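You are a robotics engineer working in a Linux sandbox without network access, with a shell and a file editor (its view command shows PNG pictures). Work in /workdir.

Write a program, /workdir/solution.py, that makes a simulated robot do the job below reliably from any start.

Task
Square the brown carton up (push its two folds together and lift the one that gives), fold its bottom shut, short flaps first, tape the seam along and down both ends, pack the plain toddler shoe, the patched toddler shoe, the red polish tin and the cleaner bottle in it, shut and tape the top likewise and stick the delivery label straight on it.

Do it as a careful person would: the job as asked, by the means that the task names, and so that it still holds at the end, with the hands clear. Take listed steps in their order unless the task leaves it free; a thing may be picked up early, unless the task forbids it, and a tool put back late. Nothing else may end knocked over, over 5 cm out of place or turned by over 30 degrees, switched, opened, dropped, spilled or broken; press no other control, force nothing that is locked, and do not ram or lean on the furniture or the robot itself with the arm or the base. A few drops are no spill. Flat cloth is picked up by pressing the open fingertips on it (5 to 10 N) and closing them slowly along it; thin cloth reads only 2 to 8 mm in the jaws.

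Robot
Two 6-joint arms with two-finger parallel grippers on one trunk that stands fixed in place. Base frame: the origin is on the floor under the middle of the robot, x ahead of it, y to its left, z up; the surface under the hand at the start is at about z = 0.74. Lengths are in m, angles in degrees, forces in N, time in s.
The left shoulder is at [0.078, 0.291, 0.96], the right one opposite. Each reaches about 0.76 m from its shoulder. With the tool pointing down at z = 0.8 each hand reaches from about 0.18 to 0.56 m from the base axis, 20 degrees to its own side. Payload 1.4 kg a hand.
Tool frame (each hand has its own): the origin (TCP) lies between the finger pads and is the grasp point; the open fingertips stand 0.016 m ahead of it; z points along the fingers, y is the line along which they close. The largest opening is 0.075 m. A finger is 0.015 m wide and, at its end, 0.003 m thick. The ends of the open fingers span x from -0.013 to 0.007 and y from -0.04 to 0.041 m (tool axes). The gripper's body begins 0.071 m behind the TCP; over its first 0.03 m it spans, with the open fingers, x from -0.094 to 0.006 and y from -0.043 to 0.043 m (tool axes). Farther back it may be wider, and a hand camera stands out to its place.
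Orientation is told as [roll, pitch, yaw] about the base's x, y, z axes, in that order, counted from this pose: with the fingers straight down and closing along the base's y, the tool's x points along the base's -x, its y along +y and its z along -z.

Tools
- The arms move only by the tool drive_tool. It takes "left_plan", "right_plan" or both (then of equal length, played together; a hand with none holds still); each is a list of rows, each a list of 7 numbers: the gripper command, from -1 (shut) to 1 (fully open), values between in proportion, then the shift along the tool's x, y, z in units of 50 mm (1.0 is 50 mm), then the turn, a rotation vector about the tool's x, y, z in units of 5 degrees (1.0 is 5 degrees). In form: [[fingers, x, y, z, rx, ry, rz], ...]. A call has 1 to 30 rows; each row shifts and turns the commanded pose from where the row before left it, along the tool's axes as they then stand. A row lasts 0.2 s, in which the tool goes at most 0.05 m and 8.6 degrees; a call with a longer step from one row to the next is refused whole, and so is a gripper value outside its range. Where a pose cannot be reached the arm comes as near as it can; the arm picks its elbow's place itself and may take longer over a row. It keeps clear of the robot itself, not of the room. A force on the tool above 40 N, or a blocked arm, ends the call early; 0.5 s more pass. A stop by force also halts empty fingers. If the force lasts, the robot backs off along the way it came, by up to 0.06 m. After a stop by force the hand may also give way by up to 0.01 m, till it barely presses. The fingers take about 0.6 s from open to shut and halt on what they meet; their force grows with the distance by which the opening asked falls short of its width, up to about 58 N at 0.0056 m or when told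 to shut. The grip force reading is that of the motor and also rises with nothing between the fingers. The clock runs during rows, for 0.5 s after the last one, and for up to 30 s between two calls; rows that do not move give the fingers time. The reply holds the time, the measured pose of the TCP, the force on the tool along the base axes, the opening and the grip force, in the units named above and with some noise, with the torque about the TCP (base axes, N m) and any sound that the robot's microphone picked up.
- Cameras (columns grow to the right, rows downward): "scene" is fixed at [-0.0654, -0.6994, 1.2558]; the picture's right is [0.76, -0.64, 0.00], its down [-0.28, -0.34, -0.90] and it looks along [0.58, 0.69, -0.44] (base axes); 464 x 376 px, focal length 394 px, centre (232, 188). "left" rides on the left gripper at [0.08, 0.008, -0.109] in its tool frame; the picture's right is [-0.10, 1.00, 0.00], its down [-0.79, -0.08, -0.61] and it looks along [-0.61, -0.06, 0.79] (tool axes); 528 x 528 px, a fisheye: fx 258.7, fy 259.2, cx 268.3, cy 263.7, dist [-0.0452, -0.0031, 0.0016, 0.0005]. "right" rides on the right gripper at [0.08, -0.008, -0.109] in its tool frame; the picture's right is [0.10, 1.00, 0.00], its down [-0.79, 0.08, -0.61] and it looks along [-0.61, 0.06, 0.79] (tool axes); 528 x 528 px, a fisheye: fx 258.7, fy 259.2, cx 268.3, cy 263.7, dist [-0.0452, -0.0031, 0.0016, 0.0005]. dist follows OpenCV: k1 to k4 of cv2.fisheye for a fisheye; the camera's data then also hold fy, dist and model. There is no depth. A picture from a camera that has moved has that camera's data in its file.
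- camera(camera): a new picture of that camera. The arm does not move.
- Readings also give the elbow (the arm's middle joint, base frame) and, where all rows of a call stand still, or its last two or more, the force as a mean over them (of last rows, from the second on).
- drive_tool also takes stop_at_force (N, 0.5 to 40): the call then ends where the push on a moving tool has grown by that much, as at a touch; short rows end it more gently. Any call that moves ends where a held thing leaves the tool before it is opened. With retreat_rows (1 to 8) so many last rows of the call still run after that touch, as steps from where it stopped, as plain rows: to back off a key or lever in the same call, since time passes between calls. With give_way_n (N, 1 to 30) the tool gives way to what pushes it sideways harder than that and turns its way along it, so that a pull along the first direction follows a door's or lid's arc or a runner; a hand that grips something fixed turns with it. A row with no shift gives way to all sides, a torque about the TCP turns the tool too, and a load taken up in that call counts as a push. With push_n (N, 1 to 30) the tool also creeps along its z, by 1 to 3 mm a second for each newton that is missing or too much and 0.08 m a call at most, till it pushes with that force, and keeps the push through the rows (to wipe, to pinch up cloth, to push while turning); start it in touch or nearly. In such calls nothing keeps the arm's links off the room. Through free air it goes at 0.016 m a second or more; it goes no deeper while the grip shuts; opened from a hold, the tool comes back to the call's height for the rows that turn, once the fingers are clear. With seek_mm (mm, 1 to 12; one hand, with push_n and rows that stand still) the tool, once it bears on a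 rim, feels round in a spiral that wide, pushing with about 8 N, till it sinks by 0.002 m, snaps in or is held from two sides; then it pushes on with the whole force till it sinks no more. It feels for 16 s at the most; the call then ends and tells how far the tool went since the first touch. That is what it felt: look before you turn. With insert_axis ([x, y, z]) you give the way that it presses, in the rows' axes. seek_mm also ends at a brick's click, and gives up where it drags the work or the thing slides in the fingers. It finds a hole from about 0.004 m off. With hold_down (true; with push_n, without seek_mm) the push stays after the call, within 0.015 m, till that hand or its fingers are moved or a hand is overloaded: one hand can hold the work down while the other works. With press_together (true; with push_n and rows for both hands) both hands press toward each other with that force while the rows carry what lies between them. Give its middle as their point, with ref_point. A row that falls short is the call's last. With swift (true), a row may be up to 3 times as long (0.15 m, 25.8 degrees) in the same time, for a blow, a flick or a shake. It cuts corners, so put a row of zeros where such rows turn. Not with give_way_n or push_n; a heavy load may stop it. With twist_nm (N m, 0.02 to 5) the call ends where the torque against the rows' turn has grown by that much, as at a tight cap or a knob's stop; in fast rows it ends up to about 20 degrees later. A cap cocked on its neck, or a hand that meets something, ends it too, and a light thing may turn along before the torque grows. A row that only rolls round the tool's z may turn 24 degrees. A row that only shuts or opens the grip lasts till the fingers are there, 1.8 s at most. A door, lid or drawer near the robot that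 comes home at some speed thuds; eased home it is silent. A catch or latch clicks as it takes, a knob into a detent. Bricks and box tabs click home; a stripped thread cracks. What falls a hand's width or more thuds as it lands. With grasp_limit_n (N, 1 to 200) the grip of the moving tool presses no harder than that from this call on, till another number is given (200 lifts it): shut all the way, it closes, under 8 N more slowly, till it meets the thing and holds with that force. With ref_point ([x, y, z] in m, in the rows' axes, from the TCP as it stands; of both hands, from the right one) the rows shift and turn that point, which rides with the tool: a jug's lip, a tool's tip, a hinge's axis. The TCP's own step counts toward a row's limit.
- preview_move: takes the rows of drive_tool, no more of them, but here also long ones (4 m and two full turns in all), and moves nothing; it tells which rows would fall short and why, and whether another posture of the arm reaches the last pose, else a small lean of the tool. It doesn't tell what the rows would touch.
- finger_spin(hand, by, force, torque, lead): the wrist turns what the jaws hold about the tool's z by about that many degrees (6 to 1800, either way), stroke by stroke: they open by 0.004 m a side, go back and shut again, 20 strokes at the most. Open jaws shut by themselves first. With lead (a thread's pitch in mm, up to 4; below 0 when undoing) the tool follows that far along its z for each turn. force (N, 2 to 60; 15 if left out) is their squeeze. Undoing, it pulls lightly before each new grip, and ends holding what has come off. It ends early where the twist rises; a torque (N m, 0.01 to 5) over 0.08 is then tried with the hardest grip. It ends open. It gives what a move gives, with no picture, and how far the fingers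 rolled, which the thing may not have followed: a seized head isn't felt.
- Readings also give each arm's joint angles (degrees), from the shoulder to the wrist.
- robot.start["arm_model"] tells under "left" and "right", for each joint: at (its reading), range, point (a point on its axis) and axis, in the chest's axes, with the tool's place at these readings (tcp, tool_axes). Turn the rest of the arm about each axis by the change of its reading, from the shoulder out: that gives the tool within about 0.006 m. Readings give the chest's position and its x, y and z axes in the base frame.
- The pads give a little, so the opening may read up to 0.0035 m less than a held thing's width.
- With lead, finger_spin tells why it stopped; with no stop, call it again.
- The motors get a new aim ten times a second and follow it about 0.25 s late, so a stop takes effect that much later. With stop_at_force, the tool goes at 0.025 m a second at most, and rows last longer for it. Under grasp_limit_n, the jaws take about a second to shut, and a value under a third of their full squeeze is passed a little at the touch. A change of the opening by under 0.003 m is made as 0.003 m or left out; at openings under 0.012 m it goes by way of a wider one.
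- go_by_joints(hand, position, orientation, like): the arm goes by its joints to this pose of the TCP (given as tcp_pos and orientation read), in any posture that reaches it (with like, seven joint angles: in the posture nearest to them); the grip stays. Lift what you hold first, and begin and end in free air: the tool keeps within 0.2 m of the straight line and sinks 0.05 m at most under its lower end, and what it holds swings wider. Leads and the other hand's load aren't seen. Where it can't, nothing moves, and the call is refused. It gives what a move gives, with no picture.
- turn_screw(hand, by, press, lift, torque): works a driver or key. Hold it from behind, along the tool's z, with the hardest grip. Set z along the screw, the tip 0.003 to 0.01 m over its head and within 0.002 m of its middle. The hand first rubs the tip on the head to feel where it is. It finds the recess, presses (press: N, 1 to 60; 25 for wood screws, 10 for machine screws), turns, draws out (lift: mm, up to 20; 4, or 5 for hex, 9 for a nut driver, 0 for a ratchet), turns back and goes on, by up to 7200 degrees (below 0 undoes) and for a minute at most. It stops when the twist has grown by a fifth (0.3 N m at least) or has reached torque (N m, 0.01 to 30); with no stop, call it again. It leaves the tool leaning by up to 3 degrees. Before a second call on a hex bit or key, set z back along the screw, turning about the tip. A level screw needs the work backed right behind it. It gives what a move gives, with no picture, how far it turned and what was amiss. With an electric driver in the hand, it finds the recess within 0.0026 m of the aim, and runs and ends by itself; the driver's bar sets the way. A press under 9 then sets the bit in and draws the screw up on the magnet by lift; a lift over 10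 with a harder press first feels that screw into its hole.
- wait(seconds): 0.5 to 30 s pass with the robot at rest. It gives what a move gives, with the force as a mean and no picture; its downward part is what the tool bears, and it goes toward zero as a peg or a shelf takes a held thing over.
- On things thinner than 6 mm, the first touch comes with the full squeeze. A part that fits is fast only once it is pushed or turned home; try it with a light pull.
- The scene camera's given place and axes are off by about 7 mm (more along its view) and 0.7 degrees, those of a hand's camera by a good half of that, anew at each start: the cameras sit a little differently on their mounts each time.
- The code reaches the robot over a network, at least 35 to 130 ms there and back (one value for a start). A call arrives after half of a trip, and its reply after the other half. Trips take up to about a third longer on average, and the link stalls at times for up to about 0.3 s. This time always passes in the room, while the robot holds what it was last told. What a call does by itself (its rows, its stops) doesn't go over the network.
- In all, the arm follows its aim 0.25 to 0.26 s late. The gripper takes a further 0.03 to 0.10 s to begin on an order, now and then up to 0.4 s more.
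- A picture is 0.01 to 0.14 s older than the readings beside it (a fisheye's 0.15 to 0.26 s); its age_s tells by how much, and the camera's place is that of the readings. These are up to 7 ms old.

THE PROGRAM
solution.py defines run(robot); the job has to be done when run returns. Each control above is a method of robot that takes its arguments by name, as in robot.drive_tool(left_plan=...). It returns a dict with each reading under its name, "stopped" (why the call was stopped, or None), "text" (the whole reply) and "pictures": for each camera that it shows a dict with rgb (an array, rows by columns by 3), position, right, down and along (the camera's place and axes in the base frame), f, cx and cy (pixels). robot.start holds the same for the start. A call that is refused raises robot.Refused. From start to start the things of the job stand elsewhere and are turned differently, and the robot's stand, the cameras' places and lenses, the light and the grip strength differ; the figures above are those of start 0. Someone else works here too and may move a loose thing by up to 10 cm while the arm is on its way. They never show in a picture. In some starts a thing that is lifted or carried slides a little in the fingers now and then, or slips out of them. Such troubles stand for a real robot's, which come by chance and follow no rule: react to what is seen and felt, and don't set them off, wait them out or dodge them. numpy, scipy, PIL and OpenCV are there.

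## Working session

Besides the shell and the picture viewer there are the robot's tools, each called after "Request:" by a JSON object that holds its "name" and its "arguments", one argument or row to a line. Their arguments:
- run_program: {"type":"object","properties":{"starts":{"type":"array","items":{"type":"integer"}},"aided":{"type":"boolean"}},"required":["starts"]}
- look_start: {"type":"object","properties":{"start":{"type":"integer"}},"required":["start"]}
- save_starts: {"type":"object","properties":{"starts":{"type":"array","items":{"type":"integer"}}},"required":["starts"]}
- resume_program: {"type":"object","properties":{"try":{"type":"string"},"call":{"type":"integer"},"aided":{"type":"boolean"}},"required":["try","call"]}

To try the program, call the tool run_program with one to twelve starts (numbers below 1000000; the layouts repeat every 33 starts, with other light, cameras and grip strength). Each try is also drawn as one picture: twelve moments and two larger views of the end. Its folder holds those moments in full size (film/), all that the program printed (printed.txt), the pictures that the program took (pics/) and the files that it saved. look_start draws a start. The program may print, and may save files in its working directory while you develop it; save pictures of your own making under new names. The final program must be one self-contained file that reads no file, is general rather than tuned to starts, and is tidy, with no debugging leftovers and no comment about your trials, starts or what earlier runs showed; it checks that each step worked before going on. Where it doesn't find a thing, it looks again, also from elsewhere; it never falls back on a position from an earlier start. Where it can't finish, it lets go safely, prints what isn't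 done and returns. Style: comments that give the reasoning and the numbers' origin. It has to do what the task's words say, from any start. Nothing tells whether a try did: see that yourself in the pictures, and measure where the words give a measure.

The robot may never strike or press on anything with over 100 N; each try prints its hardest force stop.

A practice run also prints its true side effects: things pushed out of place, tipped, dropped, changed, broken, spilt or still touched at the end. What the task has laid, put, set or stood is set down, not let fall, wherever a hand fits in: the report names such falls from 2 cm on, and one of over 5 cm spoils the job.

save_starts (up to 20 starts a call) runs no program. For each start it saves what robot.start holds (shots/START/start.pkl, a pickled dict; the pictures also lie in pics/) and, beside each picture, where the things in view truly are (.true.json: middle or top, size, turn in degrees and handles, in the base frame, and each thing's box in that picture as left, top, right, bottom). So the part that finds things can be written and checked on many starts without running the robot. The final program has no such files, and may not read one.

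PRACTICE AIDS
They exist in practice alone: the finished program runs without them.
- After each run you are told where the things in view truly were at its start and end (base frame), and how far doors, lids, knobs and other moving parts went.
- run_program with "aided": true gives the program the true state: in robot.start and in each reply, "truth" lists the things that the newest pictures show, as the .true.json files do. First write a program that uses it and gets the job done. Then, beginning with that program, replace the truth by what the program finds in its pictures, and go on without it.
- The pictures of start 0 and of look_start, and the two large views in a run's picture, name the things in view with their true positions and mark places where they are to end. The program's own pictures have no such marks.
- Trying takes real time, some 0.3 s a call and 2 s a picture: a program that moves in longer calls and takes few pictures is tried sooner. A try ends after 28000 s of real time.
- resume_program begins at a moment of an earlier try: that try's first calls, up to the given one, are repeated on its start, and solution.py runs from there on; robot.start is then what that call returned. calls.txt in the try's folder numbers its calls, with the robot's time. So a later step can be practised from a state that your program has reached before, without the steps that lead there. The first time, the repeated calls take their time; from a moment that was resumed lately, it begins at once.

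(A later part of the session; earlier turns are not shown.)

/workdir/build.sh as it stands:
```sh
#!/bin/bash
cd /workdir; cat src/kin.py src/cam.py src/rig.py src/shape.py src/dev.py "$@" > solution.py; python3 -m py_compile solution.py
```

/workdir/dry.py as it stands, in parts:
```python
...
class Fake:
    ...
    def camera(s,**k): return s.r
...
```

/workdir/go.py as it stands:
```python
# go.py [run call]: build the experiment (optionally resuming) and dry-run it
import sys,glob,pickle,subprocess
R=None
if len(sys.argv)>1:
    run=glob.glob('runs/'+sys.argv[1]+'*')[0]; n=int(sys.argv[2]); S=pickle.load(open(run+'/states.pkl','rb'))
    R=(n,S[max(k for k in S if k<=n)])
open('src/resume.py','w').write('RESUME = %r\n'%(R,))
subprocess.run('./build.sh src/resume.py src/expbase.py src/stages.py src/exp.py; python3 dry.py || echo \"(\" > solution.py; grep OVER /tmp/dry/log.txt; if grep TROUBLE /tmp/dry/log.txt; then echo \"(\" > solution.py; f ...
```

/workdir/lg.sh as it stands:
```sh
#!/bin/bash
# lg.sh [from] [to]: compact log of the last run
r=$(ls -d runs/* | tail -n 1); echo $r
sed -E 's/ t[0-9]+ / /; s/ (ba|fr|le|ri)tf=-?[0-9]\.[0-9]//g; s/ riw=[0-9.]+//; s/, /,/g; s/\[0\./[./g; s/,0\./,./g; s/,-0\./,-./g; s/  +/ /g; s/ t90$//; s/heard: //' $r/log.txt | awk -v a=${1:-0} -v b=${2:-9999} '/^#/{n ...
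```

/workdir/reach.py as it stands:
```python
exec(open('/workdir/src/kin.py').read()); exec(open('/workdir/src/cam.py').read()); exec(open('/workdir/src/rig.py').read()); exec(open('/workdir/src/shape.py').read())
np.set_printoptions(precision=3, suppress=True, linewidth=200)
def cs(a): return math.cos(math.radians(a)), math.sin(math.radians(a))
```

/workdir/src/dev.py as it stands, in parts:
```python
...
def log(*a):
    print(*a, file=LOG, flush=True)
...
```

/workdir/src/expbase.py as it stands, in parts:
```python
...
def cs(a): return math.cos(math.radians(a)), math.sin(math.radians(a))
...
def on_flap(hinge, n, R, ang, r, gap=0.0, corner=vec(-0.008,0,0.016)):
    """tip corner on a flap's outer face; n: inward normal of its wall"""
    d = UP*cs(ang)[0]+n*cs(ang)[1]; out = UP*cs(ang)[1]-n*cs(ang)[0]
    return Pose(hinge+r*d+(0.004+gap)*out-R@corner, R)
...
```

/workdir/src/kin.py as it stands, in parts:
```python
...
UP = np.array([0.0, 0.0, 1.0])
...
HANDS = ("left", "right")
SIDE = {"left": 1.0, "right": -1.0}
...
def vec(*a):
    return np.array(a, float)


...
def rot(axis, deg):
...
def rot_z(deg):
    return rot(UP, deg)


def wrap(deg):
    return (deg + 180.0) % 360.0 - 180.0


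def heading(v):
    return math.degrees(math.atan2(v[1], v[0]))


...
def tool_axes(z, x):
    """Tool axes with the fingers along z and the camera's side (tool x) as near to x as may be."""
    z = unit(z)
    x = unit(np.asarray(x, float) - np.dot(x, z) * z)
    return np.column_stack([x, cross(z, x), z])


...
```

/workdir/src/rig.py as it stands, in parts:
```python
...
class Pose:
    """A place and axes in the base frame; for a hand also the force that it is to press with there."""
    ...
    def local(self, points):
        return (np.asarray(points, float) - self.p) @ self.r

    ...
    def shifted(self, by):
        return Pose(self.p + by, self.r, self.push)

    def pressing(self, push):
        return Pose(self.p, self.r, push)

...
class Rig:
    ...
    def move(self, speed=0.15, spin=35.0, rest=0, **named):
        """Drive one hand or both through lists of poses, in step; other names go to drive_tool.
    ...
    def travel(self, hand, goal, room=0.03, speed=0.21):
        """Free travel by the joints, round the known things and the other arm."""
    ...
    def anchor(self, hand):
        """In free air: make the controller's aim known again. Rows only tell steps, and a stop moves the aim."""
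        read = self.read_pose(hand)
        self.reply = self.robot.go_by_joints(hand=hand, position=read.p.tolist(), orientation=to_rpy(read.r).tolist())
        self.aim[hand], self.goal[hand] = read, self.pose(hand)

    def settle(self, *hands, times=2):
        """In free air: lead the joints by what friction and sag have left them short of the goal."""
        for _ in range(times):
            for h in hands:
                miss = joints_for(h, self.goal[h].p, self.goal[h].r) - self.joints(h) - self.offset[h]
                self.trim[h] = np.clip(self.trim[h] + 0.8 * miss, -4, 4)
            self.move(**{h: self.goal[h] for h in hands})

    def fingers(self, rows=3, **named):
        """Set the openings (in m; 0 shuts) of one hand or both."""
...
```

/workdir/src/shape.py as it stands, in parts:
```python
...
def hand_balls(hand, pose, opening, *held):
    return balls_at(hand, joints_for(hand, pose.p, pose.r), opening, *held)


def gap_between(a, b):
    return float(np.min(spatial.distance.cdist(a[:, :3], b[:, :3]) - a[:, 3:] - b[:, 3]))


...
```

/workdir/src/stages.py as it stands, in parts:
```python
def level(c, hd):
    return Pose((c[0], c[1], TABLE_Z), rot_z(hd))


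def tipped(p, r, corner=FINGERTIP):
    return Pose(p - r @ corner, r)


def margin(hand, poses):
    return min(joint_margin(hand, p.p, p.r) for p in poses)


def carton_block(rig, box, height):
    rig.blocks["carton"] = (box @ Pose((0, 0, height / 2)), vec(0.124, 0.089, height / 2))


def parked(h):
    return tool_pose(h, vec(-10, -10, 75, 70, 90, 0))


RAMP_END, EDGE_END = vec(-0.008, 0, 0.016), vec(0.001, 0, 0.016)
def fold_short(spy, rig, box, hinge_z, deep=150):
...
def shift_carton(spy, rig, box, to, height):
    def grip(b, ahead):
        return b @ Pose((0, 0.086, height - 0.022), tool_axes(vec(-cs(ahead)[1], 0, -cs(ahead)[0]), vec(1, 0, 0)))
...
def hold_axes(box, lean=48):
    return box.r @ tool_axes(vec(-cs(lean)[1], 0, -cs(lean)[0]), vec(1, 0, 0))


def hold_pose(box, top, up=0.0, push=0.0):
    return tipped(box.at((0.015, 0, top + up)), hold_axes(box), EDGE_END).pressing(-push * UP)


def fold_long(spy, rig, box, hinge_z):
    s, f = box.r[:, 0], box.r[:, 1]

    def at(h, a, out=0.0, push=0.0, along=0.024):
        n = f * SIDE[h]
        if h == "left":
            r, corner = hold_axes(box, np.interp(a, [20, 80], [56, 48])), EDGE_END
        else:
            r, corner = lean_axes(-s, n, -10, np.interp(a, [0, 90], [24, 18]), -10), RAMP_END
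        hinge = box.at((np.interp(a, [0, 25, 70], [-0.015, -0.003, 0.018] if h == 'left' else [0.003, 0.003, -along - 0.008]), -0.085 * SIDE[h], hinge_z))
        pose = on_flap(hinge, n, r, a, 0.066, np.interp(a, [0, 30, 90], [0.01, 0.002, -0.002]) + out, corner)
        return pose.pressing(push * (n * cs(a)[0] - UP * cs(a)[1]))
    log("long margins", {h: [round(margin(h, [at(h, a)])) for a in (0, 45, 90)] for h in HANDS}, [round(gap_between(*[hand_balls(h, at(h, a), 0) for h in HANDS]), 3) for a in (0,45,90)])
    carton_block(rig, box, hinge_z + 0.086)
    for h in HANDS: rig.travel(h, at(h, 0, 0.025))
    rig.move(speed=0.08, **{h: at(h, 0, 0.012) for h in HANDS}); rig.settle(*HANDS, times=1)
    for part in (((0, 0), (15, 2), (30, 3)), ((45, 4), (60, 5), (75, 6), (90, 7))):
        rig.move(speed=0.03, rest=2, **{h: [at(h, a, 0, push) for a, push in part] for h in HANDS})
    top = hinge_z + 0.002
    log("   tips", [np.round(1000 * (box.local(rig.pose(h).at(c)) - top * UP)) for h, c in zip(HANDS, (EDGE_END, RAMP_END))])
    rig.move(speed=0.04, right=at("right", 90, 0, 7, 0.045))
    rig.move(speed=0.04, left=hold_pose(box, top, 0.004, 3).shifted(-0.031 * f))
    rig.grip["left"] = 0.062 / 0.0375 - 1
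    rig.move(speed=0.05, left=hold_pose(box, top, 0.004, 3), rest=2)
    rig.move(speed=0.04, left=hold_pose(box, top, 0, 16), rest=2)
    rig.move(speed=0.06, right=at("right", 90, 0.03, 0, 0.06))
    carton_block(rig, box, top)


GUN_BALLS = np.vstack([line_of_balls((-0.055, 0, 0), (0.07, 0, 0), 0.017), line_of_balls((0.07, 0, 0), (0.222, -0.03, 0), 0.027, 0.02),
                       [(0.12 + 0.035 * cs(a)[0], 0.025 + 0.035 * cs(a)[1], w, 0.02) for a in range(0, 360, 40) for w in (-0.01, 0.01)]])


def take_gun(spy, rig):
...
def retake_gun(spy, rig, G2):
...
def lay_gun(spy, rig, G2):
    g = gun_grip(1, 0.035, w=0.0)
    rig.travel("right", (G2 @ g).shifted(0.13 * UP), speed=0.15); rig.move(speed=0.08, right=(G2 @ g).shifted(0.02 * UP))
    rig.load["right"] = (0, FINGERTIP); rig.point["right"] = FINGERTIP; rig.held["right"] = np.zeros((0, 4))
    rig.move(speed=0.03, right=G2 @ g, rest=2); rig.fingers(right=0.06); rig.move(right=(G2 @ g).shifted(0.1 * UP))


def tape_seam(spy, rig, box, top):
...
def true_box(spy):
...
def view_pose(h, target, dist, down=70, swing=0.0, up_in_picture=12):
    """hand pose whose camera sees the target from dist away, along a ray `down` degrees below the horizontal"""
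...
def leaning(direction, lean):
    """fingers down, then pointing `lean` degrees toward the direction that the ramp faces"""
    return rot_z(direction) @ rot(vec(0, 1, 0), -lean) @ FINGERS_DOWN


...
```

Request:
{"name": "resume_program", "arguments": {
  "try": "runs/062_start0",
  "call": 342,
  "aided": true
}}

```text
start 0: the program ran to its end; ended at 947 s after 91 calls; force stops 0; side effects: none; picture: runs/065_start0/film.png
truly, at the start (base frame, m): plain toddler shoe middle [0.385, 0.166, 0.761], turned -88.0 degrees; brown carton inside top [0.426, -0.129, 0.828], turned -95.0 degrees; patched toddler shoe middle [0.385, 0.074, 0.761], turned -91.0 degrees; red polish tin middle [0.431, 0.267, 0.752], turned 167.0 degrees; cleaner bottle middle [0.687, 0.007, 0.784], turned 69.0 degrees; delivery label middle [0.565, 0.185, 0.815], turned -90.0 degrees; brown carton left bottom flap middle [0.384, -0.089, 0.749], turned to 0.0 degrees (shut 90.0, open 0.0); brown carton front bottom flap middle [0.377, -0.124, 0.742], turned to 0.0 degrees (shut 90.0, open 0.0); brown carton left wall middle [0.479, -0.098, 0.749], turned to 2.0 degrees (shut 90.0, open 0.0); brown carton back bottom flap middle [0.361, -0.293, 0.752], turned to 0.0 degrees (shut 90.0, open 0.0); brown carton right bottom flap middle [0.362, -0.328, 0.745], turned to -0.0 degrees (shut 90.0, open 0.0); label feeder middle [0.591, 0.185, 0.777], turned -90.0 degrees; brown carton back wall middle [0.459, -0.302, 0.752], turned to 178.0 degrees (shut 90.0, open 0.0); brown carton left top flap middle [0.573, -0.107, 0.749], turned to 0.0 degrees (shut 90.0, open 0.0); brown carton right wall middle [0.456, -0.337, 0.745], turned to 2.0 degrees (shut 90.0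, open 0.0); brown carton front top flap middle [0.574, -0.142, 0.742], turned to 0.0 degrees (shut 90.0, open 0.0)
truly, at the end (base frame, m): brown carton middle [0.402, -0.151, 0.797], turned -22.0 degrees; plain toddler shoe middle [0.368, -0.167, 0.768], turned 72.0 degrees; patched toddler shoe middle [0.363, 0.058, 0.761], turned -89.0 degrees; red polish tin middle [0.461, -0.211, 0.759], turned 106.0 degrees; cleaner bottle middle [0.526, -0.017, 0.759], turned 66.0 degrees; delivery label middle [0.565, 0.185, 0.815], turned -90.0 degrees; brown carton back top flap middle [0.328, -0.317, 0.896], turned to -11.1 degrees (shut 90.0, open 0.0); brown carton front top flap middle [0.398, -0.16, 0.895], turned to 13.9 degrees (shut 90.0, open 0.0); brown carton right top flap middle [0.44, -0.258, 0.851], turned to 88.2 degrees (shut 90.0, open 0.0); brown carton left top flap middle [0.293, -0.202, 0.85], turned to 89.6 degrees (shut 90.0, open 0.0); brown carton back wall middle [0.331, -0.309, 0.798], turned to 87.9 degrees (shut 90.0, open 0.0); brown carton right wall middle [0.479, -0.276, 0.797], turned to 92.1 degrees (shut 90.0, open 0.0); brown carton left wall middle [0.253, -0.184, 0.797], turned to 92.1 degrees (shut 90.0, open 0.0); brown carton back bottom flap middle [0.347, -0.269, 0.742], turned to 89.9 degrees (shut 90.0, open 0.0); brown carton right bottom flap middle [0.44, -0.258, 0.746], turned to 89.7 degrees (shut 90.0, open 0.0)
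truly, parts that move: brown carton left bottom flap turns from 90 (shut) to 0 (open) degrees: 0 at the start, 0 to 89.8 on the way, 89.7 at the end; brown carton front bottom flap turns from 90 (shut) to 0 (open) degrees: 0 at the start, 0 to 90.1 on the way, 89.9 at the end; brown carton left wall turns from 90 (shut) to 0 (open) degrees: 2 at the start, 2 to 92.1 on the way, 92.1 at the end; brown carton back bottom flap turns from 90 (shut) to 0 (open) degrees: 0 at the start, 0 to 89.9 on the way, 89.9 at the end; brown carton right bottom flap turns from 90 (shut) to 0 (open) degrees: -0 at the start, -0 to 89.8 on the way, 89.7 at the end; brown carton back wall turns from 90 (shut) to 0 (open) degrees: 178 at the start, 87.8 to 178 on the way, 87.9 at the end; brown carton left top flap turns from 90 (shut) to 0 (open) degrees: 0 at the start, 0 to 148.7 on the way, 89.6 at the end; brown carton right wall turns from 90 (shut) to 0 (open) degrees: 2 at the start, 2 to 92.2 on the way, 92.1 at the end
```

```bash
cd /workdir && W=200 ./lg.sh 357 | sed -E 's/ (babf|frbf|lebf|ribf|lew)=[0-9.]+//g' | awk '/^#/{n=substr($1,2)+0} n<384 || !/^#/ || /rip|snap|stop|cam/'
```

```text
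runs/065_start0
#357 cam scene C[.498,-.134,.797] y-60
box [ 0.421 -0.174] 120.0 92.1
skew {'left': 0,'right': 30}
#358 L[.371,.379,1.163] F[0,0,0] o0 e[0,0,0] R[.371,-.348,1.186] F[2,-1,3] o0 e[-1,2,2] C[.498,-.134,.797] y-60
#359 L[.336,-.024,.947] F[1,0,2] o0 e[0,2,1] C[.498,-.134,.797] y-60
#360 R[.512,-.327,.947] F[1,0,2] o0 e[0,-2,0] C[.498,-.134,.797] y-60
#361 L[.336,-.027,.945] F[-1,4,-1] o0 e[0,0,0] R[.511,-.326,.945] F[3,0,0] o0 e[-1,-2,-2] C[.498,-.134,.797] y-60
#362 L[.37,-.084,.928] F[0,-3,3] o0 e[-3,7,1] R[.482,-.268,.931] F[2,-3,1] o0 e[9,-8,3] letf=26 ritf=19.5 C[.499,-.135,.797] y-60
 angles [20,18]
#363 L[.394,-.108,.878] F[0,1,5] o0 e[4,4,8] R[.469,-.229,.878] F[-3,0,4] o0 e[6,4,5] letf=83.3 ritf=82.6 C[.499,-.135,.797] y-60
 angles [91,92]
#364 L[.389,-.107,.839] F[-1,1,3] o0 e[8,-11,7] R[.475,-.237,.842] F[0,0,4] o0 e[-2,7,4] letf=128.3 ritf=122.4 C[.499,-.135,.797] y-60
 angles [133,131]
#365 L[.386,-.102,.833] F[0,1,3] o0 e[8,-12,7] R[.478,-.241,.834] F[-3,2,2] o0 e[-4,8,3] letf=138.5 ritf=132.9 C[.499,-.135,.797] y-60
 angles [143,141]
#366 L[.383,-.098,.829] F[-2,3,1] o0 e[8,-13,6] R[.479,-.245,.831] F[1,4,2] o0 e[-5,8,3] letf=144.5 ritf=139.9 C[.499,-.135,.797] y-60
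 angles [148,147]
#367 L[.383,-.098,.828] F[-2,3,2] o0 e[9,-13,6] R[.48,-.247,.828] F[3,1,2] o0 e[-5,7,1] letf=146.4 ritf=144.8 C[.499,-.135,.797] y-60
 angles [150,151]
#368 L[.382,-.096,.827] F[0,1,2] o0 e[7,-12,5] R[.48,-.247,.828] F[0,2,1] o0 e[-5,7,1] letf=148.7 ritf=144.8 C[.498,-.135,.797] y-60
#369 L[.355,-.057,.982] F[1,-2,-1] o0 e[0,-1,-1] R[.498,-.293,.984] F[-2,1,-2] o0 e[1,1,0] letf=90.5 ritf=88.2 C[.498,-.135,.797] y-60
#370 cam scene letf=90.5 ritf=88.2 C[.498,-.135,.797] y-60
box [ 0.421 -0.175] 120.0 92.1
long margins {'left': [25,31,33],'right': [41,41,42]} [.098,.014,.017]
#371 L[.534,-.115,.95] F[1,-1,3] o0 e[-1,0,6] letf=90.5 ritf=88.2 C[.498,-.135,.797] y-60
#372 R[.311,-.236,.946] F[-3,-1,-2] o0 e[2,0,2] letf=90.5 ritf=88.2 C[.498,-.135,.797] y-60
#373 L[.522,-.122,.944] F[7,-4,1] o0 e[-1,0,0] R[.319,-.23,.944] F[-4,0,-1] o0 e[-1,0,0] letf=90.5 ritf=88.2 C[.498,-.135,.797] y-60
#374 L[.524,-.121,.945] F[-1,0,0] o0 e[-1,0,1] R[.32,-.23,.943] F[-2,0,0] o0 e[-1,0,0] letf=90.5 ritf=88.2 C[.498,-.135,.797] y-60
#375 L[.479,-.133,.942] F[9,-2,0] o0 e[18,5,9] R[.364,-.209,.936] F[-7,-4,1] o0 e[-16,-5,-4] batf=16.1 frtf=18.4 letf=90.5 ritf=88.1 C[.504,-.12,.798] y-55
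#376 L[.418,-.128,.87] F[0,0,2] o0 e[0,0,4] R[.417,-.218,.882] F[-2,-2,6] o0 e[-1,0,4] batf=19.5 frtf=29.8 letf=93 ritf=88.4 C[.52,-.064,.797] y-36
 tips [array([ 36.,-17.,-12.]),array([-35., 23., 1.])]
#377 R[.425,-.234,.879] F[-6,1,4] o0 e[-3,2,1] batf=13.3 frtf=29.8 letf=93.3 ritf=88.4 C[.524,-.06,.797] y-34
#378 L[.436,-.132,.88] F[-2,2,1] o0 e[0,1,2] batf=13.3 frtf=28.3 letf=90.5 ritf=88.4 C[.524,-.06,.797] y-34
#379 L[.426,-.141,.882] F[10,1,2] o62 e[17,7,4] batf=12.2 frtf=23 letf=90.5 ritf=88.3 C[.514,-.059,.798] y-30
#380 L[.414,-.128,.868] F[6,5,7] o62 e[26,-8,20] batf=11.9 frtf=23 letf=94.2 ritf=88.3 C[.514,-.059,.798] y-30
#381 R[.438,-.246,.908] F[-4,0,-2] o0 e[0,0,-2] frtf=23 letf=107.6 ritf=88.3 C[.502,-.05,.798] y-26
#382 cam scene frtf=23 letf=107.6 ritf=88.3 C[.502,-.05,.798] y-26
box [ 0.462 -0.126] 154.0 92.1
{'name': 'red tape gun','centre': [.451,-.549,.769],'size': [.307,.125,.058],'yaw': 35.0,'tilt': 0,'foot_top_z': [.74,.798],'handles': [[.385,-.617,.769]]}
#383 R[.438,-.25,.91] F[-3,-1,0] o60 e[0,-3,0] batf=4 frtf=23 letf=107.9 ritf=88.3 C[.499,-.045,.798] y-24
#389 cam right frtf=23 letf=109 C[.499,-.046,.798] y-24
#394 cam right frtf=23 letf=110 ritf=88.3 C[.499,-.046,.798] y-24
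 [ -0.136 -0.06 102. ] roller [-79. 11. -49.]
 [ -0.136 -0.02 102. ] roller [-72. 13. -8.]
 [ -0.136 -0.015 102. ] roller [-84. 9. -7.]
 [ -0.136 -0.01 102. ] roller [-87. 9. -2.]
 [ -0.136 -0.005 102. ] roller [-87. 9. 3.]
 [ -0.136 0. 102. ] roller [-88. 8. 8.]
 [ -0.136 0.005 102. ] roller [-87. 8. 14.]
 [ -0.136 0.01 102. ] roller [-87. 8. 17.]
 [ -0.136 0.015 102. ] roller [-87. 7. 23.]
 [ -0.136 0.02 102. ] roller [-87. 7. 30.]
 [ -0.136 0.025 102. ] roller [-87. 7. 35.]
 [ -0.136 0.03 102. ] roller [-87. 8. 39.]
 [-0.036 0.037 92. ] roller [-10. 9. 27.]
side margin 46.59516840014121
 [ 0.156 0.027 50. ] roller [113. 28. 31.]
 gap 0.123
 [ 0.166 0.031 45. ] roller [120. 34. 39.]
 [ 0.171 0.031 45. ] roller [173. 7. 22.]
 [ 0.171 0.011 35. ] roller [142. 14. 26.]
 [ 0.171 -0.009 35. ] roller [141. 13. 10.]
 [ 0.171 -0.039 35. ] roller [136. 15. -18.]
 gap 0.124
 [ 0.171 -0.039 42. ] roller [140. 5. -15.]
 [ 0.171 -0.039 48. ] roller [138. 1. -14.]
 [ 0.171 -0.039 54. ] roller [135. -3. -14.]
 [ 0.208 -0.034 50. ] roller [210. -7. -28.]
 gap 0.129
#432 cam scene batf=-11.1 frtf=13.9 letf=89.6 ritf=88.2 C[.402,-.151,.797] y-22
#433 cam right batf=-11.1 frtf=13.9 letf=89.6 ritf=88.2 C[.402,-.151,.797] y-22
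```

```bash
cd /workdir
cat > o10.py <<'E'
exec(open('reach.py').read())
exec(open('src/expbase.py').read()); exec(open('src/stages.py').read())
X=vec(1,0,0)
def at(box,hz,h,a,lean,roll=0,s=0,r=0.066):
    n=box.r[:,1]*SIDE[h]
    if h=='left': R=box.r@rot(X,roll)@hold_axes(Pose((0,0,0)),lean); c=EDGE_END
    else: R=box.r@leaning(-90,lean); c=RAMP_END
    return on_flap(box.at((s,-0.085*SIDE[h],hz)),n,R,a,r,0,c)
for hz in (0.197,0.114):
  for hd in (112,120,128):
    box=level((0.42,-0.17),hd); print(hz,hd)
    for a in (0,55,90):
        print('  a',a,'R',{l:round(margin('right',[at(box,hz,'right',a,l)])) for l in (20,30,40,50)},'L',{(l,r):round(margin('left',[at(box,hz,'left',a,l,r)])) for l in (48,56) for r in (0,15)})
box=level((0.42,-0.17),122)
for a,s,op in ((45,0,.07),(55,0,.07),(65,0,.07),(75,-.02,.04),(90,-.035,0),(90,-.05,0.06)):
    print(a,s,{(l,ll,r):round(1000*gap_between(hand_balls('right',at(box,.114,'right',a,l,s=s),op),hand_balls('left',at(box,.114,'left',a,ll,r),0))) for l in (30,40,50) for ll,r in ((48,0),(56,0),(56,15))})
E
python3 o10.py
```

```text
0.197 112
  a 0 R {20: 24, 30: 35, 40: 46, 50: 41} L {(48, 0): -90, (48, 15): -90, (56, 0): 16, (56, 15): 9}
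  a 55 R {20: 30, 30: 43, 40: 51, 50: 42} L {(48, 0): 17, (48, 15): 10, (56, 0): 26, (56, 15): 22}
  a 90 R {20: 38, 30: 47, 40: 49, 50: 37} L {(48, 0): 23, (48, 15): 18, (56, 0): 30, (56, 15): 27}
0.197 120
  a 0 R {20: 23, 30: 34, 40: 45, 50: 42} L {(48, 0): 10, (48, 15): -1, (56, 0): 22, (56, 15): 19}
  a 55 R {20: 29, 30: 42, 40: 50, 50: 43} L {(48, 0): 20, (48, 15): 17, (56, 0): 28, (56, 15): 27}
  a 90 R {20: 37, 30: 47, 40: 50, 50: 38} L {(48, 0): 25, (48, 15): 23, (56, 0): 32, (56, 15): 31}
0.197 128
  a 0 R {20: 22, 30: 32, 40: 43, 50: 45} L {(48, 0): 16, (48, 15): 14, (56, 0): 26, (56, 15): 25}
  a 55 R {20: 28, 30: 41, 40: 49, 50: 45} L {(48, 0): 22, (48, 15): 21, (56, 0): 30, (56, 15): 30}
  a 90 R {20: 36, 30: 46, 40: 51, 50: 40} L {(48, 0): 26, (48, 15): 26, (56, 0): 33, (56, 15): 33}
0.114 112
  a 0 R {20: 43, 30: 43, 40: 33, 50: 23} L {(48, 0): 17, (48, 15): 8, (56, 0): 25, (56, 15): 20}
  a 55 R {20: 47, 30: 50, 40: 38, 50: 27} L {(48, 0): 26, (48, 15): 21, (56, 0): 32, (56, 15): 29}
  a 90 R {20: 48, 30: 48, 40: 36, 50: 25} L {(48, 0): 29, (48, 15): 25, (56, 0): 35, (56, 15): 32}
0.114 120
  a 0 R {20: 42, 30: 44, 40: 34, 50: 24} L {(48, 0): 22, (48, 15): 18, (56, 0): 30, (56, 15): 27}
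  a 55 R {20: 46, 30: 50, 40: 39, 50: 28} L {(48, 0): 28, (48, 15): 26, (56, 0): 34, (56, 15): 33}
  a 90 R {20: 47, 30: 48, 40: 37, 50: 26} L {(48, 0): 31, (48, 15): 29, (56, 0): 36, (56, 15): 35}
0.114 128
  a 0 R {20: 41, 30: 47, 40: 37, 50: 27} L {(48, 0): 26, (48, 15): 24, (56, 0): 33, (56, 15): 32}
  a 55 R {20: 46, 30: 52, 40: 41, 50: 31} L {(48, 0): 29, (48, 15): 29, (56, 0): 36, (56, 15): 35}
  a 90 R {20: 47, 30: 49, 40: 39, 50: 28} L {(48, 0): 32, (48, 15): 31, (56, 0): 37, (56, 15): 37}
45 0 {(30, 48, 0): -2, (30, 56, 0): -3, (30, 56, 15): 21, (40, 48, 0): 14, (40, 56, 0): 14, (40, 56, 15): 38, (50, 48, 0): 31, (50, 56, 0): 31, (50, 56, 15): 54}
55 0 {(30, 48, 0): -18, (30, 56, 0): -18, (30, 56, 15): 6, (40, 48, 0): -1, (40, 56, 0): -2, (40, 56, 15): 22, (50, 48, 0): 16, (50, 56, 0): 15, (50, 56, 15): 39}
65 0 {(30, 48, 0): -21, (30, 56, 0): -21, (30, 56, 15): -6, (40, 48, 0): -13, (40, 56, 0): -15, (40, 56, 15): 10, (50, 48, 0): 3, (50, 56, 0): 2, (50, 56, 15): 26}
75 -0.02 {(30, 48, 0): -18, (30, 56, 0): -17, (30, 56, 15): 1, (40, 48, 0): -16, (40, 56, 0): -9, (40, 56, 15): 19, (50, 48, 0): 2, (50, 56, 0): 8, (50, 56, 15): 31}
90 -0.035 {(30, 48, 0): -13, (30, 56, 0): -3, (30, 56, 15): 8, (40, 48, 0): -14, (40, 56, 0): 3, (40, 56, 15): 21, (50, 48, 0): 1, (50, 56, 0): 12, (50, 56, 15): 39}
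90 -0.05 {(30, 48, 0): -14, (30, 56, 0): -4, (30, 56, 15): 9, (40, 48, 0): -7, (40, 56, 0): 1, (40, 56, 15): 23, (50, 48, 0): 9, (50, 56, 0): 14, (50, 56, 15): 38}
```

```bash
cd /workdir && python3 - <<'E'
s=open('src/stages.py').read()
a=s.index("def fold_long"); b=s.index("GUN_BALLS =")
s=s[:a]+'''def fold_long(spy, rig, box, hinge_z):
    s, f, top = box.r[:, 0], box.r[:, 1], hinge_z + 0.002
    slanted = box.r @ rot(vec(1, 0, 0), 12) @ hold_axes(Pose((0, 0, 0)), 56)

    def at(h, a, out=0.0, push=0.0):
        n = f * SIDE[h]
        r, corner = (slanted, EDGE_END) if h == "left" else (box.r @ leaning(-90, 46), RAMP_END)
        hinge = box.at((np.interp(a, [60, 90], [0, 0.015 if h == "left" else -0.03]), -0.085 * SIDE[h], hinge_z))
        pose = on_flap(hinge, n, r, a, 0.064, np.interp(a, [0, 30, 90], [0.004, 0.001, -0.002]) + out, corner)
        return pose.pressing(push * (n * cs(a)[0] - UP * cs(a)[1]))

    def angles():
        tips = [box.local(rig.pose(h).at(c)) for h, c in zip(HANDS, (EDGE_END, RAMP_END))]
        return [round(math.degrees(math.atan2(0.085 - abs(t[1]), t[2] - hinge_z)) + 2) for t in tips]
    log("long margins", {h: [round(margin(h, [at(h, a)])) for a in (0, 45, 90)] for h in HANDS}, [round(gap_between(*[hand_balls(h, at(h, a), 0.07 * (h == "right")) for h in HANDS]), 3) for a in (0,45,60,75,90)])
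    carton_block(rig, box, hinge_z + 0.086); rig.fingers(left=0, right=0.07)
    for h in HANDS: rig.travel(h, at(h, 0, 0.03))
    rig.move(speed=0.08, **{h: at(h, 0, 0.012) for h in HANDS}); rig.settle(*HANDS, times=1)
    for part in (((0, 0), (4, 2), (15, 5)), ((30, 6),), ((45, 6),), ((60, 6),), ((75, 6), (90, 7))):
        rig.move(speed=0.03, rest=2, **{h: [at(h, a, 0, push) for a, push in part] for h in HANDS}); log("   angles", angles())
    log("   tips", [np.round(1000 * (box.local(rig.pose(h).at(c)) - top * UP)) for h, c in zip(HANDS, (EDGE_END, RAMP_END))])
    rig.grip["right"] = -1.0
    rig.move(speed=0.04, right=at("right", 90, 0, 7).shifted(-0.03 * s))
    rig.move(speed=0.04, left=hold_pose(box, top, 0.003, 4).shifted(-0.031 * f))
    for share in (0.33, 0.66, 1.0):
        rig.grip["left"] = 0.062 * share / 0.0375 - 1
        rig.move(speed=0.06, left=hold_pose(box, top, 0.003, 4).shifted(-0.031 * (1 - share) * f))
    rig.move(speed=0.04, left=hold_pose(box, top, 0, 16), rest=2)
    rig.move(speed=0.06, right=at("right", 90, 0.03).shifted(-0.04 * s))
    carton_block(rig, box, top)


'''+s[b:]
open('src/stages.py','w').write(s)
E
cat > src/exp.py <<'E'
def exp(spy, rig):
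    fake = "Fake" in type(spy.robot).__name__
    rig.fingers(left=0.03, right=0.03, grasp_limit_n=200, rows=1)
    if not fake: rig.anchor("left"); rig.anchor("right")
    box = level((0.411, -0.289), 100); W = level((0.41, -0.175), 122); spy.expect = ((0.42, -0.17), 122)
    shift_carton(spy, rig, box, W, 0.198)
    rig.travel("right", parked("right"))
    box = true_box(spy)
    fold_short(spy, rig, box, 0.110)
    box = true_box(spy)
    fold_long(spy, rig, box, 0.114)
    spy.expect = ((0.43, -0.17), 130)
    box = true_box(spy)
    if abs(heading(box.r[:,0]) - 125) > 16: return
    G2 = Pose((0.385, -0.617, 0.769), rot_z(35))
    retake_gun(spy, rig, G2)
    tape_seam(spy, rig, box, 0.116)
    lay_gun(spy, rig, G2); rig.travel("right", parked("right"))
    spy.camera(camera="scene"); spy.camera(camera="right")
E
python3 go.py 062 342;  grep "margins" /tmp/dry/log.txt | cut -c1-200 | tail -25
```

```text
dry ok 84
long margins {'left': [29, 33, 38], 'right': [28, 32, 33]} [0.145, 0.046, 0.024, 0.017, 0.026]
```

Request:
{"name": "resume_program", "arguments": {
  "try": "runs/062_start0",
  "call": 342,
  "aided": true
}}

```text
start 0: the program ran to its end; ended at 942 s after 90 calls; force stops 0; side effects: none; picture: runs/066_start0/film.png
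truly, at the start (base frame, m): plain toddler shoe middle [0.385, 0.166, 0.761], turned -88.0 degrees; brown carton inside top [0.426, -0.129, 0.828], turned -95.0 degrees; patched toddler shoe middle [0.385, 0.074, 0.761], turned -91.0 degrees; red polish tin middle [0.431, 0.267, 0.752], turned 167.0 degrees; cleaner bottle middle [0.687, 0.007, 0.784], turned 69.0 degrees; delivery label middle [0.565, 0.185, 0.815], turned -90.0 degrees; brown carton left bottom flap middle [0.384, -0.089, 0.749], turned to 0.0 degrees (shut 90.0, open 0.0); brown carton front bottom flap middle [0.377, -0.124, 0.742], turned to 0.0 degrees (shut 90.0, open 0.0); brown carton left wall middle [0.479, -0.098, 0.749], turned to 2.0 degrees (shut 90.0, open 0.0); brown carton back bottom flap middle [0.361, -0.293, 0.752], turned to 0.0 degrees (shut 90.0, open 0.0); brown carton right bottom flap middle [0.362, -0.328, 0.745], turned to -0.0 degrees (shut 90.0, open 0.0); label feeder middle [0.591, 0.185, 0.777], turned -90.0 degrees; brown carton back wall middle [0.459, -0.302, 0.752], turned to 178.0 degrees (shut 90.0, open 0.0); brown carton left top flap middle [0.573, -0.107, 0.749], turned to 0.0 degrees (shut 90.0, open 0.0); brown carton right wall middle [0.456, -0.337, 0.745], turned to 2.0 degrees (shut 90.0, open 0.0); brown carton front top flap middle [0.574, -0.142, 0.742], turned to 0.0 degrees (shut 90.0, open 0.0)
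truly, at the end (base frame, m): brown carton middle [0.511, -0.125, 0.797], turned -50.0 degrees; patched toddler shoe middle [0.408, -0.008, 0.761], turned -57.0 degrees; cleaner bottle middle [0.517, -0.062, 0.759], turned 83.0 degrees; delivery label middle [0.565, 0.185, 0.815], turned -90.0 degrees; brown carton back top flap middle [0.407, -0.204, 0.853], turned to 90.3 degrees (shut 90.0, open 0.0); brown carton right top flap middle [0.494, -0.238, 0.848], turned to 90.9 degrees (shut 90.0, open 0.0); brown carton front top flap middle [0.478, -0.153, 0.853], turned to 90.3 degrees (shut 90.0, open 0.0); brown carton back wall middle [0.373, -0.231, 0.797], turned to 87.9 degrees (shut 90.0, open 0.0); brown carton left top flap middle [0.391, -0.119, 0.849], turned to 90.8 degrees (shut 90.0, open 0.0); brown carton right wall middle [0.52, -0.272, 0.797], turned to 92.1 degrees (shut 90.0, open 0.0)
truly, parts that move: brown carton left bottom flap turns from 90 (shut) to 0 (open) degrees: 0 at the start, 0 to 89.8 on the way, 89.7 at the end; brown carton front bottom flap turns from 90 (shut) to 0 (open) degrees: 0 at the start, 0 to 90.1 on the way, 90 at the end; brown carton left wall turns from 90 (shut) to 0 (open) degrees: 2 at the start, 2 to 92.1 on the way, 92.1 at the end; brown carton back bottom flap turns from 90 (shut) to 0 (open) degrees: 0 at the start, 0 to 90 on the way, 90 at the end; brown carton right bottom flap turns from 90 (shut) to 0 (open) degrees: -0 at the start, -0 to 89.8 on the way, 89.7 at the end; brown carton back wall turns from 90 (shut) to 0 (open) degrees: 178 at the start, 87.9 to 178 on the way, 87.9 at the end; brown carton left top flap turns from 90 (shut) to 0 (open) degrees: 0 at the start, 0 to 149 on the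 way, 90.8 at the end; brown carton right wall turns from 90 (shut) to 0 (open) degrees: 2 at the start, 2 to 92.1 on the way, 92.1 at the end
```

```bash
cd /workdir && W=200 ./lg.sh 369 | sed -E 's/ (babf|frbf|lebf|ribf|lew|letf|ritf)=[0-9.]+//g' | awk '/^#/{n=substr($1,2)+0} n<390 || !/^#/ || /rip|snap|stop|cam/'
```

```text
runs/066_start0
#369 L[.351,-.058,.974] F[1,-1,0] o0 e[0,0,-1] R[.501,-.29,.976] F[6,-1,1] o0 e[0,1,-1] C[.496,-.132,.797] y-59
#370 cam scene C[.496,-.132,.797] y-59
box [ 0.42 -0.174] 121.0 92.1
long margins {'left': [27,32,37],'right': [28,32,32]} [.145,.046,.024,.017,.026]
#371 L[.351,-.058,.974] F[1,-1,-1] o0 e[0,0,-1] R[.5,-.29,.976] F[-2,1,-2] o70 e[0,1,-1] C[.496,-.132,.797] y-59
#372 L[.529,-.098,.937] F[-5,4,0] o0 e[2,1,3] C[.496,-.132,.797] y-59
#373 R[.307,-.241,.931] F[2,0,2] o70 e[0,1,0] C[.496,-.132,.797] y-59
#374 L[.51,-.107,.932] F[6,-3,1] o0 e[-1,2,-2] R[.32,-.231,.928] F[-2,0,-1] o70 e[-2,1,-3] C[.496,-.132,.797] y-59
#375 L[.51,-.108,.933] F[3,-2,0] o0 e[-1,2,-2] R[.324,-.231,.933] F[2,0,1] o70 e[0,2,0] C[.496,-.132,.797] y-59
#376 L[.482,-.125,.932] F[8,0,-1] o0 e[14,5,2] R[.347,-.217,.93] F[-6,-4,0] o70 e[-13,-3,-12] batf=12.2 frtf=12 C[.5,-.128,.797] y-57
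 angles [14,10]
#377 L[.475,-.13,.928] F[7,4,2] o0 e[25,6,9] R[.357,-.209,.92] F[-9,-5,1] o70 e[-16,-4,-13] batf=24.9 frtf=18.9 C[.501,-.128,.797] y-57
 angles [22,23]
#378 L[.462,-.138,.92] F[5,3,4] o0 e[23,2,13] R[.369,-.202,.911] F[-7,-5,2] o70 e[-12,-2,-9] batf=42.1 frtf=36.7 C[.501,-.128,.797] y-57
 angles [38,41]
#379 L[.453,-.145,.908] F[4,2,6] o0 e[21,-2,17] R[.378,-.197,.897] F[-8,-1,7] o70 e[-7,-1,-4] batf=62.4 frtf=53.4 C[.5,-.128,.797] y-57
 angles [53,58]
#380 L[.432,-.14,.875] F[0,0,7] o0 e[11,-12,21] R[.416,-.214,.875] F[-1,0,9] o70 e[18,6,17] batf=90.3 frtf=90.3 C[.506,-.129,.798] y-55
 angles [87,85]
 tips [array([ 15.,-22., 3.]),array([-32., 16., 7.])]
#381 R[.431,-.243,.875] F[-2,0,7] o0 e[18,3,16] batf=90.3 frtf=90.3 C[.506,-.129,.797] y-55
#382 L[.438,-.138,.88] F[-3,5,4] o0 e[6,-7,11] batf=90.3 frtf=86.9 C[.506,-.129,.797] y-55
#383 L[.43,-.143,.878] F[2,-3,4] o20 e[6,-6,10] batf=90.3 frtf=89.6 C[.506,-.129,.797] y-55
#384 L[.424,-.148,.878] F[2,-2,3] o41 e[9,-6,10] batf=90.3 frtf=89.2 C[.506,-.129,.797] y-55
#385 L[.416,-.155,.879] F[3,-2,4] o62 e[9,-7,11] batf=90.3 frtf=87.3 C[.506,-.129,.797] y-55
#386 L[.407,-.148,.874] F[1,-1,13] o62 e[21,-27,33] batf=90.3 frtf=89.9 C[.506,-.129,.797] y-55
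#387 R[.436,-.252,.899] F[-1,1,-2] o0 e[2,0,-1] batf=90.3 frtf=89.9 C[.506,-.129,.797] y-55
#388 cam scene batf=90.3 frtf=89.9 C[.506,-.129,.797] y-55
box [ 0.433 -0.176] 125.0 92.1
#389 R[.436,-.252,.9] F[1,0,-2] o60 e[2,0,-1] batf=90.3 frtf=89.9 C[.506,-.129,.797] y-55
#395 cam right batf=90.3 frtf=90
#400 cam right batf=90.3 frtf=90 C[.506,-.129,.797] y-55
#401 R[.551,-.344,.989] F[5,-8,-4] o22 e[12,-16,0] rip batf=90.3 frtf=90 C[.506,-.129,.797] y-55
 [ -0.136 -0.06 102. ] roller [-124. 3. -60.]
#402 R[.552,-.344,1.029] F[3,-3,-6] o22 e[13,-16,-3] rip batf=90.3 frtf=90.1 C[.506,-.129,.797] y-55
 [ -0.136 -0.02 102. ] roller [-125. 2. -20.]
 [ -0.136 -0.015 102. ] roller [-126. -0. -13.]
 [ -0.136 -0.01 102. ] roller [-121. -1. -6.]
 [ -0.136 -0.005 102. ] roller [-97. 7. 2.]
#406 R[.503,-.276,1.06] F[2,-2,1] o22 e[1,-1,2] rip batf=90.3 frtf=90.3 C[.506,-.129,.797] y-55
 [-0.089 -0. 92. ] roller [-74. 4. -2.]
side margin 28.583279767685767
#410 R[.42,-.155,1.065] F[4,-1,4] o22 e[4,-3,14] rip,rip,rip batf=90.3 frtf=90.3 C[.506,-.129,.797] y-55
#411 R[.333,-.032,1.049] F[-1,0,4] o22 e[1,-2,7] rip,rip,rip,rip,rip batf=90.3 frtf=90.3 C[.506,-.129,.797] y-55
#412 R[.311,.001,1.043] F[0,-3,2] o22 e[1,-2,4] rip batf=90.3 frtf=90.3 C[.506,-.129,.797] y-55
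 [ 0.103 -0.002 50. ] roller [115. -4. -2.]
 gap 0.079
 [ 0.113 -0.002 45. ] roller [120. -4. -1.]
 [ 0.118 -0.002 45. ] roller [134. 2. -17.]
#415 R[.276,.05,.978] F[-2,6,-3] o22 e[-7,13,-7] rip batf=90.3 frtf=90.3 C[.511,-.125,.797] y-50
 [ 0.132 -0.022 35. ] roller [119. 9. -21.]
#416 R[.276,.05,.96] F[-3,4,0] o22 e[-7,13,-6] rip batf=90.3 frtf=90.3 C[.511,-.125,.797] y-50
 [ 0.132 -0.042 35. ] roller [119. 7. -39.]
#417 R[.277,.051,.929] F[-4,2,-1] o22 e[-7,14,-6] rip,snap,rip batf=90.3 frtf=90.3 C[.511,-.125,.797] y-50
 [ 0.132 -0.072 35. ] roller [119. 6. -70.]
 gap 0.081
 [ 0.132 -0.072 42. ] roller [120. 5. -65.]
#419 R[.296,.024,.965] F[-2,6,-6] o22 e[-8,12,-6] snap,rip batf=90.3 frtf=90.3 C[.511,-.125,.797] y-50
 [ 0.132 -0.072 48. ] roller [121. 2. -66.]
#420 R[.305,.01,.976] F[-3,7,-7] o22 e[-9,14,-7] snap batf=90.3 frtf=90.3 C[.511,-.125,.797] y-50
 [ 0.132 -0.072 54. ] roller [123. 0. -67.]
 [ 0.169 -0.067 50. ] roller [171. -2. -64.]
 gap 0.089
#431 cam scene batf=90.3 frtf=90.3 C[.511,-.125,.797] y-50
#432 cam right batf=90.3 frtf=90.3 C[.511,-.125,.797] y-50
```

```bash
cd /workdir
cat > src/exp.py <<'E'
def exp(spy, rig):
    fake = "Fake" in type(spy.robot).__name__
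    def look(h):
        if not fake: spy.camera(camera=h)
    def lab():
        t = spy.truth["delivery label"]; log("    label", np.round(1000 * box.local(t["centre"])), round(wrap(t["yaw"] + 90 - heading(s))), t.get("tilt"))
    spy.verbose = False
    box = level((0.442, -0.179), 130); top = 0.116; s, f = box.r[:, 0], box.r[:, 1]; carton_block(rig, box, top)
    for sw, tg in ((-50, -0.124), (50, 0.124)):
        h = "right" if tg < 0 else "left"
        rig.travel(h, view_pose(h, box.at((tg, 0, 0.08)), 0.24, 45, 55 if tg < 0 else 0)); look(h); rig.travel(h, parked(h))
    L = Pose((0.565, 0.185, 0.815), rot_z(0))
    def flat_axes(pitch): return tool_axes(vec(cs(pitch)[0], 0, -cs(pitch)[1]), vec(0, 1, 0))
    G = L @ tipped(vec(-0.057 + 0.018, 0, 0), flat_axes(22))
    rig.blocks["goods"] = (Pose((0.45,0.0,0.76)), vec(0.12,0.08,0.025)); rig.blocks["feeder"] = (Pose((0.58,0.185,0.777)), vec(0.07,0.055,0.04))
    rig.fingers(left=0.024, right=0); rig.travel("left", G.shifted(vec(-0.04,0,0))); rig.settle("left")
    rig.move(speed=0.04, left=G); rig.settle("left", times=1); rig.fingers(left=0, rows=6)
    rig.move(speed=0.04, left=[G.shifted(vec(-0.02,0,0.005)), G.shifted(vec(-0.05,0,0.015)), G.shifted(vec(-0.10,0,0.05))]); look("left")
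    F = 0.043
    def hold(al, up, pitch): return box @ Pose((al, F, top + up), rot_z(180)) @ tipped(vec(0, 0, 0), flat_axes(pitch))
    def press(al, up, push=0, side=0): return (box @ tipped(vec(al, F + side, top + up), rot(vec(1,0,0), -10) @ leaning(0, 38), EDGE_END)).pressing(-push * UP)
    log([round(margin("left", [hold(0.039, u, p)])) for u, p in ((0.1, 15), (0.05, 12), (0.02, 15), (0.012, 22))], [round(margin("right", [press(a, 0.0)])) for a in (-0.06, 0.06)],
        gap_between(hand_balls("left", hold(0.039, 0.015, 20), 0), hand_balls("right", press(0.0, 0), 0)))
    rig.travel("right", view_pose("right", box.at((0, F, top + 0.03)), 0.2, 45, -15))
    rig.travel("left", hold(0.036, 0.10, 15)); rig.settle("left", times=1); look("right"); look("left"); lab()
    for al, up, pitch in ((0.032, 0.06, 14), (0.034, 0.04, 14), (0.038, 0.025, 16), (0.039, 0.015, 22)):
        rig.move(speed=0.03, rest=2, left=hold(al, up, pitch)); look("right"); lab()
    rig.travel("right", press(-0.045, 0.03)); rig.move(speed=0.04, right=[press(-0.045, 0), press(-0.045, 0, 6), press(-0.02, 0, 6)]); look("right"); lab()
    rig.fingers(left=0.016); look("left"); lab()
    rig.move(speed=0.04, left=[hold(0.07, 0.015, 22), hold(0.13, 0.04, 22)]); look("left"); lab()
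    rig.move(speed=0.04, right=[press(0.055, 0, 6), press(0.055, 0.02)]); look("left"); lab()
    for side in (-0.026, 0.026):
        rig.move(speed=0.05, right=[press(-0.05, 0.02, 0, side), press(-0.05, 0, 0, side), press(-0.05, 0, 6, side), press(0.052, 0, 6, side), press(0.052, 0.02, 0, side)])
    rig.travel("left", parked("left")); rig.travel("right", view_pose("right", box.at((0, 0, top)), 0.22, 70)); look("right"); lab(); rig.travel("right", parked("right"))
E
python3 go.py 066 432; grep -v "^#" /tmp/dry/log.txt | head -3
```

```text
dry ok 19
OVER 6.0
TROUBLE the right hand cannot reach [ 0.437 -0.252  0.9  ] [  -1.5873   36.604    76.4571   84.562    57.7613 -132.627 ]
[32, 31, 32, 33] [-26, -10] 0.03108260181259807
    label [ 200. -328.   75.] -130 0
    label [ 200. -328.   75.] -130 0
```

```bash
cd /workdir && sed -i 's/rot(vec(1,0,0), -10) @ leaning(0, 38)/leaning(-48, 36)/' src/exp.py && python3 go.py 066 432; grep -v "^#" /tmp/dry/log.txt | head -1
```

```text
dry ok 29
OVER 1.6
[32, 31, 32, 33] [34, 51] 0.02993356248444908
```

Request:
{"name": "resume_program", "arguments": {
  "try": "runs/066_start0",
  "call": 432,
  "aided": true
}}

```text
start 0: the program ran to its end; ended at 1023 s after 43 calls; force stops 0; side effects: red polish tin was let fall 4 cm into its place; picture: runs/067_start0/film.png
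truly, at the start (base frame, m): plain toddler shoe middle [0.385, 0.166, 0.761], turned -88.0 degrees; brown carton inside top [0.426, -0.129, 0.828], turned -95.0 degrees; patched toddler shoe middle [0.385, 0.074, 0.761], turned -91.0 degrees; red polish tin middle [0.431, 0.267, 0.752], turned 167.0 degrees; cleaner bottle middle [0.687, 0.007, 0.784], turned 69.0 degrees; delivery label middle [0.565, 0.185, 0.815], turned -90.0 degrees; brown carton left bottom flap middle [0.384, -0.089, 0.749], turned to 0.0 degrees (shut 90.0, open 0.0); brown carton front bottom flap middle [0.377, -0.124, 0.742], turned to 0.0 degrees (shut 90.0, open 0.0); brown carton left wall middle [0.479, -0.098, 0.749], turned to 2.0 degrees (shut 90.0, open 0.0); brown carton back bottom flap middle [0.361, -0.293, 0.752], turned to 0.0 degrees (shut 90.0, open 0.0); brown carton right bottom flap middle [0.362, -0.328, 0.745], turned to -0.0 degrees (shut 90.0, open 0.0); label feeder middle [0.591, 0.185, 0.777], turned -90.0 degrees; brown carton back wall middle [0.459, -0.302, 0.752], turned to 178.0 degrees (shut 90.0, open 0.0); brown carton left top flap middle [0.573, -0.107, 0.749], turned to 0.0 degrees (shut 90.0, open 0.0); brown carton right wall middle [0.456, -0.337, 0.745], turned to 2.0 degrees (shut 90.0, open 0.0); brown carton front top flap middle [0.574, -0.142, 0.742], turned to 0.0 degrees (shut 90.0, open 0.0)
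truly, at the end (base frame, m): brown carton middle [0.438, -0.007, 0.797], turned -63.0 degrees; patched toddler shoe middle [0.361, 0.121, 0.761], turned -59.0 degrees; cleaner bottle middle [0.519, -0.058, 0.759], turned 69.0 degrees; delivery label middle [0.319, -0.066, 0.855], turned -155.0 degrees; brown carton right top flap middle [0.397, -0.113, 0.849], turned to 90.9 degrees (shut 90.0, open 0.0); brown carton right wall middle [0.415, -0.152, 0.797], turned to 92.1 degrees (shut 90.0, open 0.0); brown carton back top flap middle [0.319, -0.061, 0.853], turned to 90.2 degrees (shut 90.0, open 0.0)
truly, parts that move: brown carton left bottom flap turns from 90 (shut) to 0 (open) degrees: 0 at the start, 0 to 89.8 on the way, 89.7 at the end; brown carton front bottom flap turns from 90 (shut) to 0 (open) degrees: 0 at the start, 0 to 90.1 on the way, 90 at the end; brown carton left wall turns from 90 (shut) to 0 (open) degrees: 2 at the start, 2 to 92.1 on the way, 92.1 at the end; brown carton back bottom flap turns from 90 (shut) to 0 (open) degrees: 0 at the start, 0 to 90 on the way, 90 at the end; brown carton right bottom flap turns from 90 (shut) to 0 (open) degrees: -0 at the start, -0 to 89.8 on the way, 89.7 at the end; brown carton back wall turns from 90 (shut) to 0 (open) degrees: 178 at the start, 87.9 to 178 on the way, 87.9 at the end; brown carton left top flap turns from 90 (shut) to 0 (open) degrees: 0 at the start, 0 to 149 on the way, 90.8 at the end; brown carton right wall turns from 90 (shut) to 0 (open) degrees: 2 at the start, 2 to 92.1 on the way, 92.1 at the end
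```

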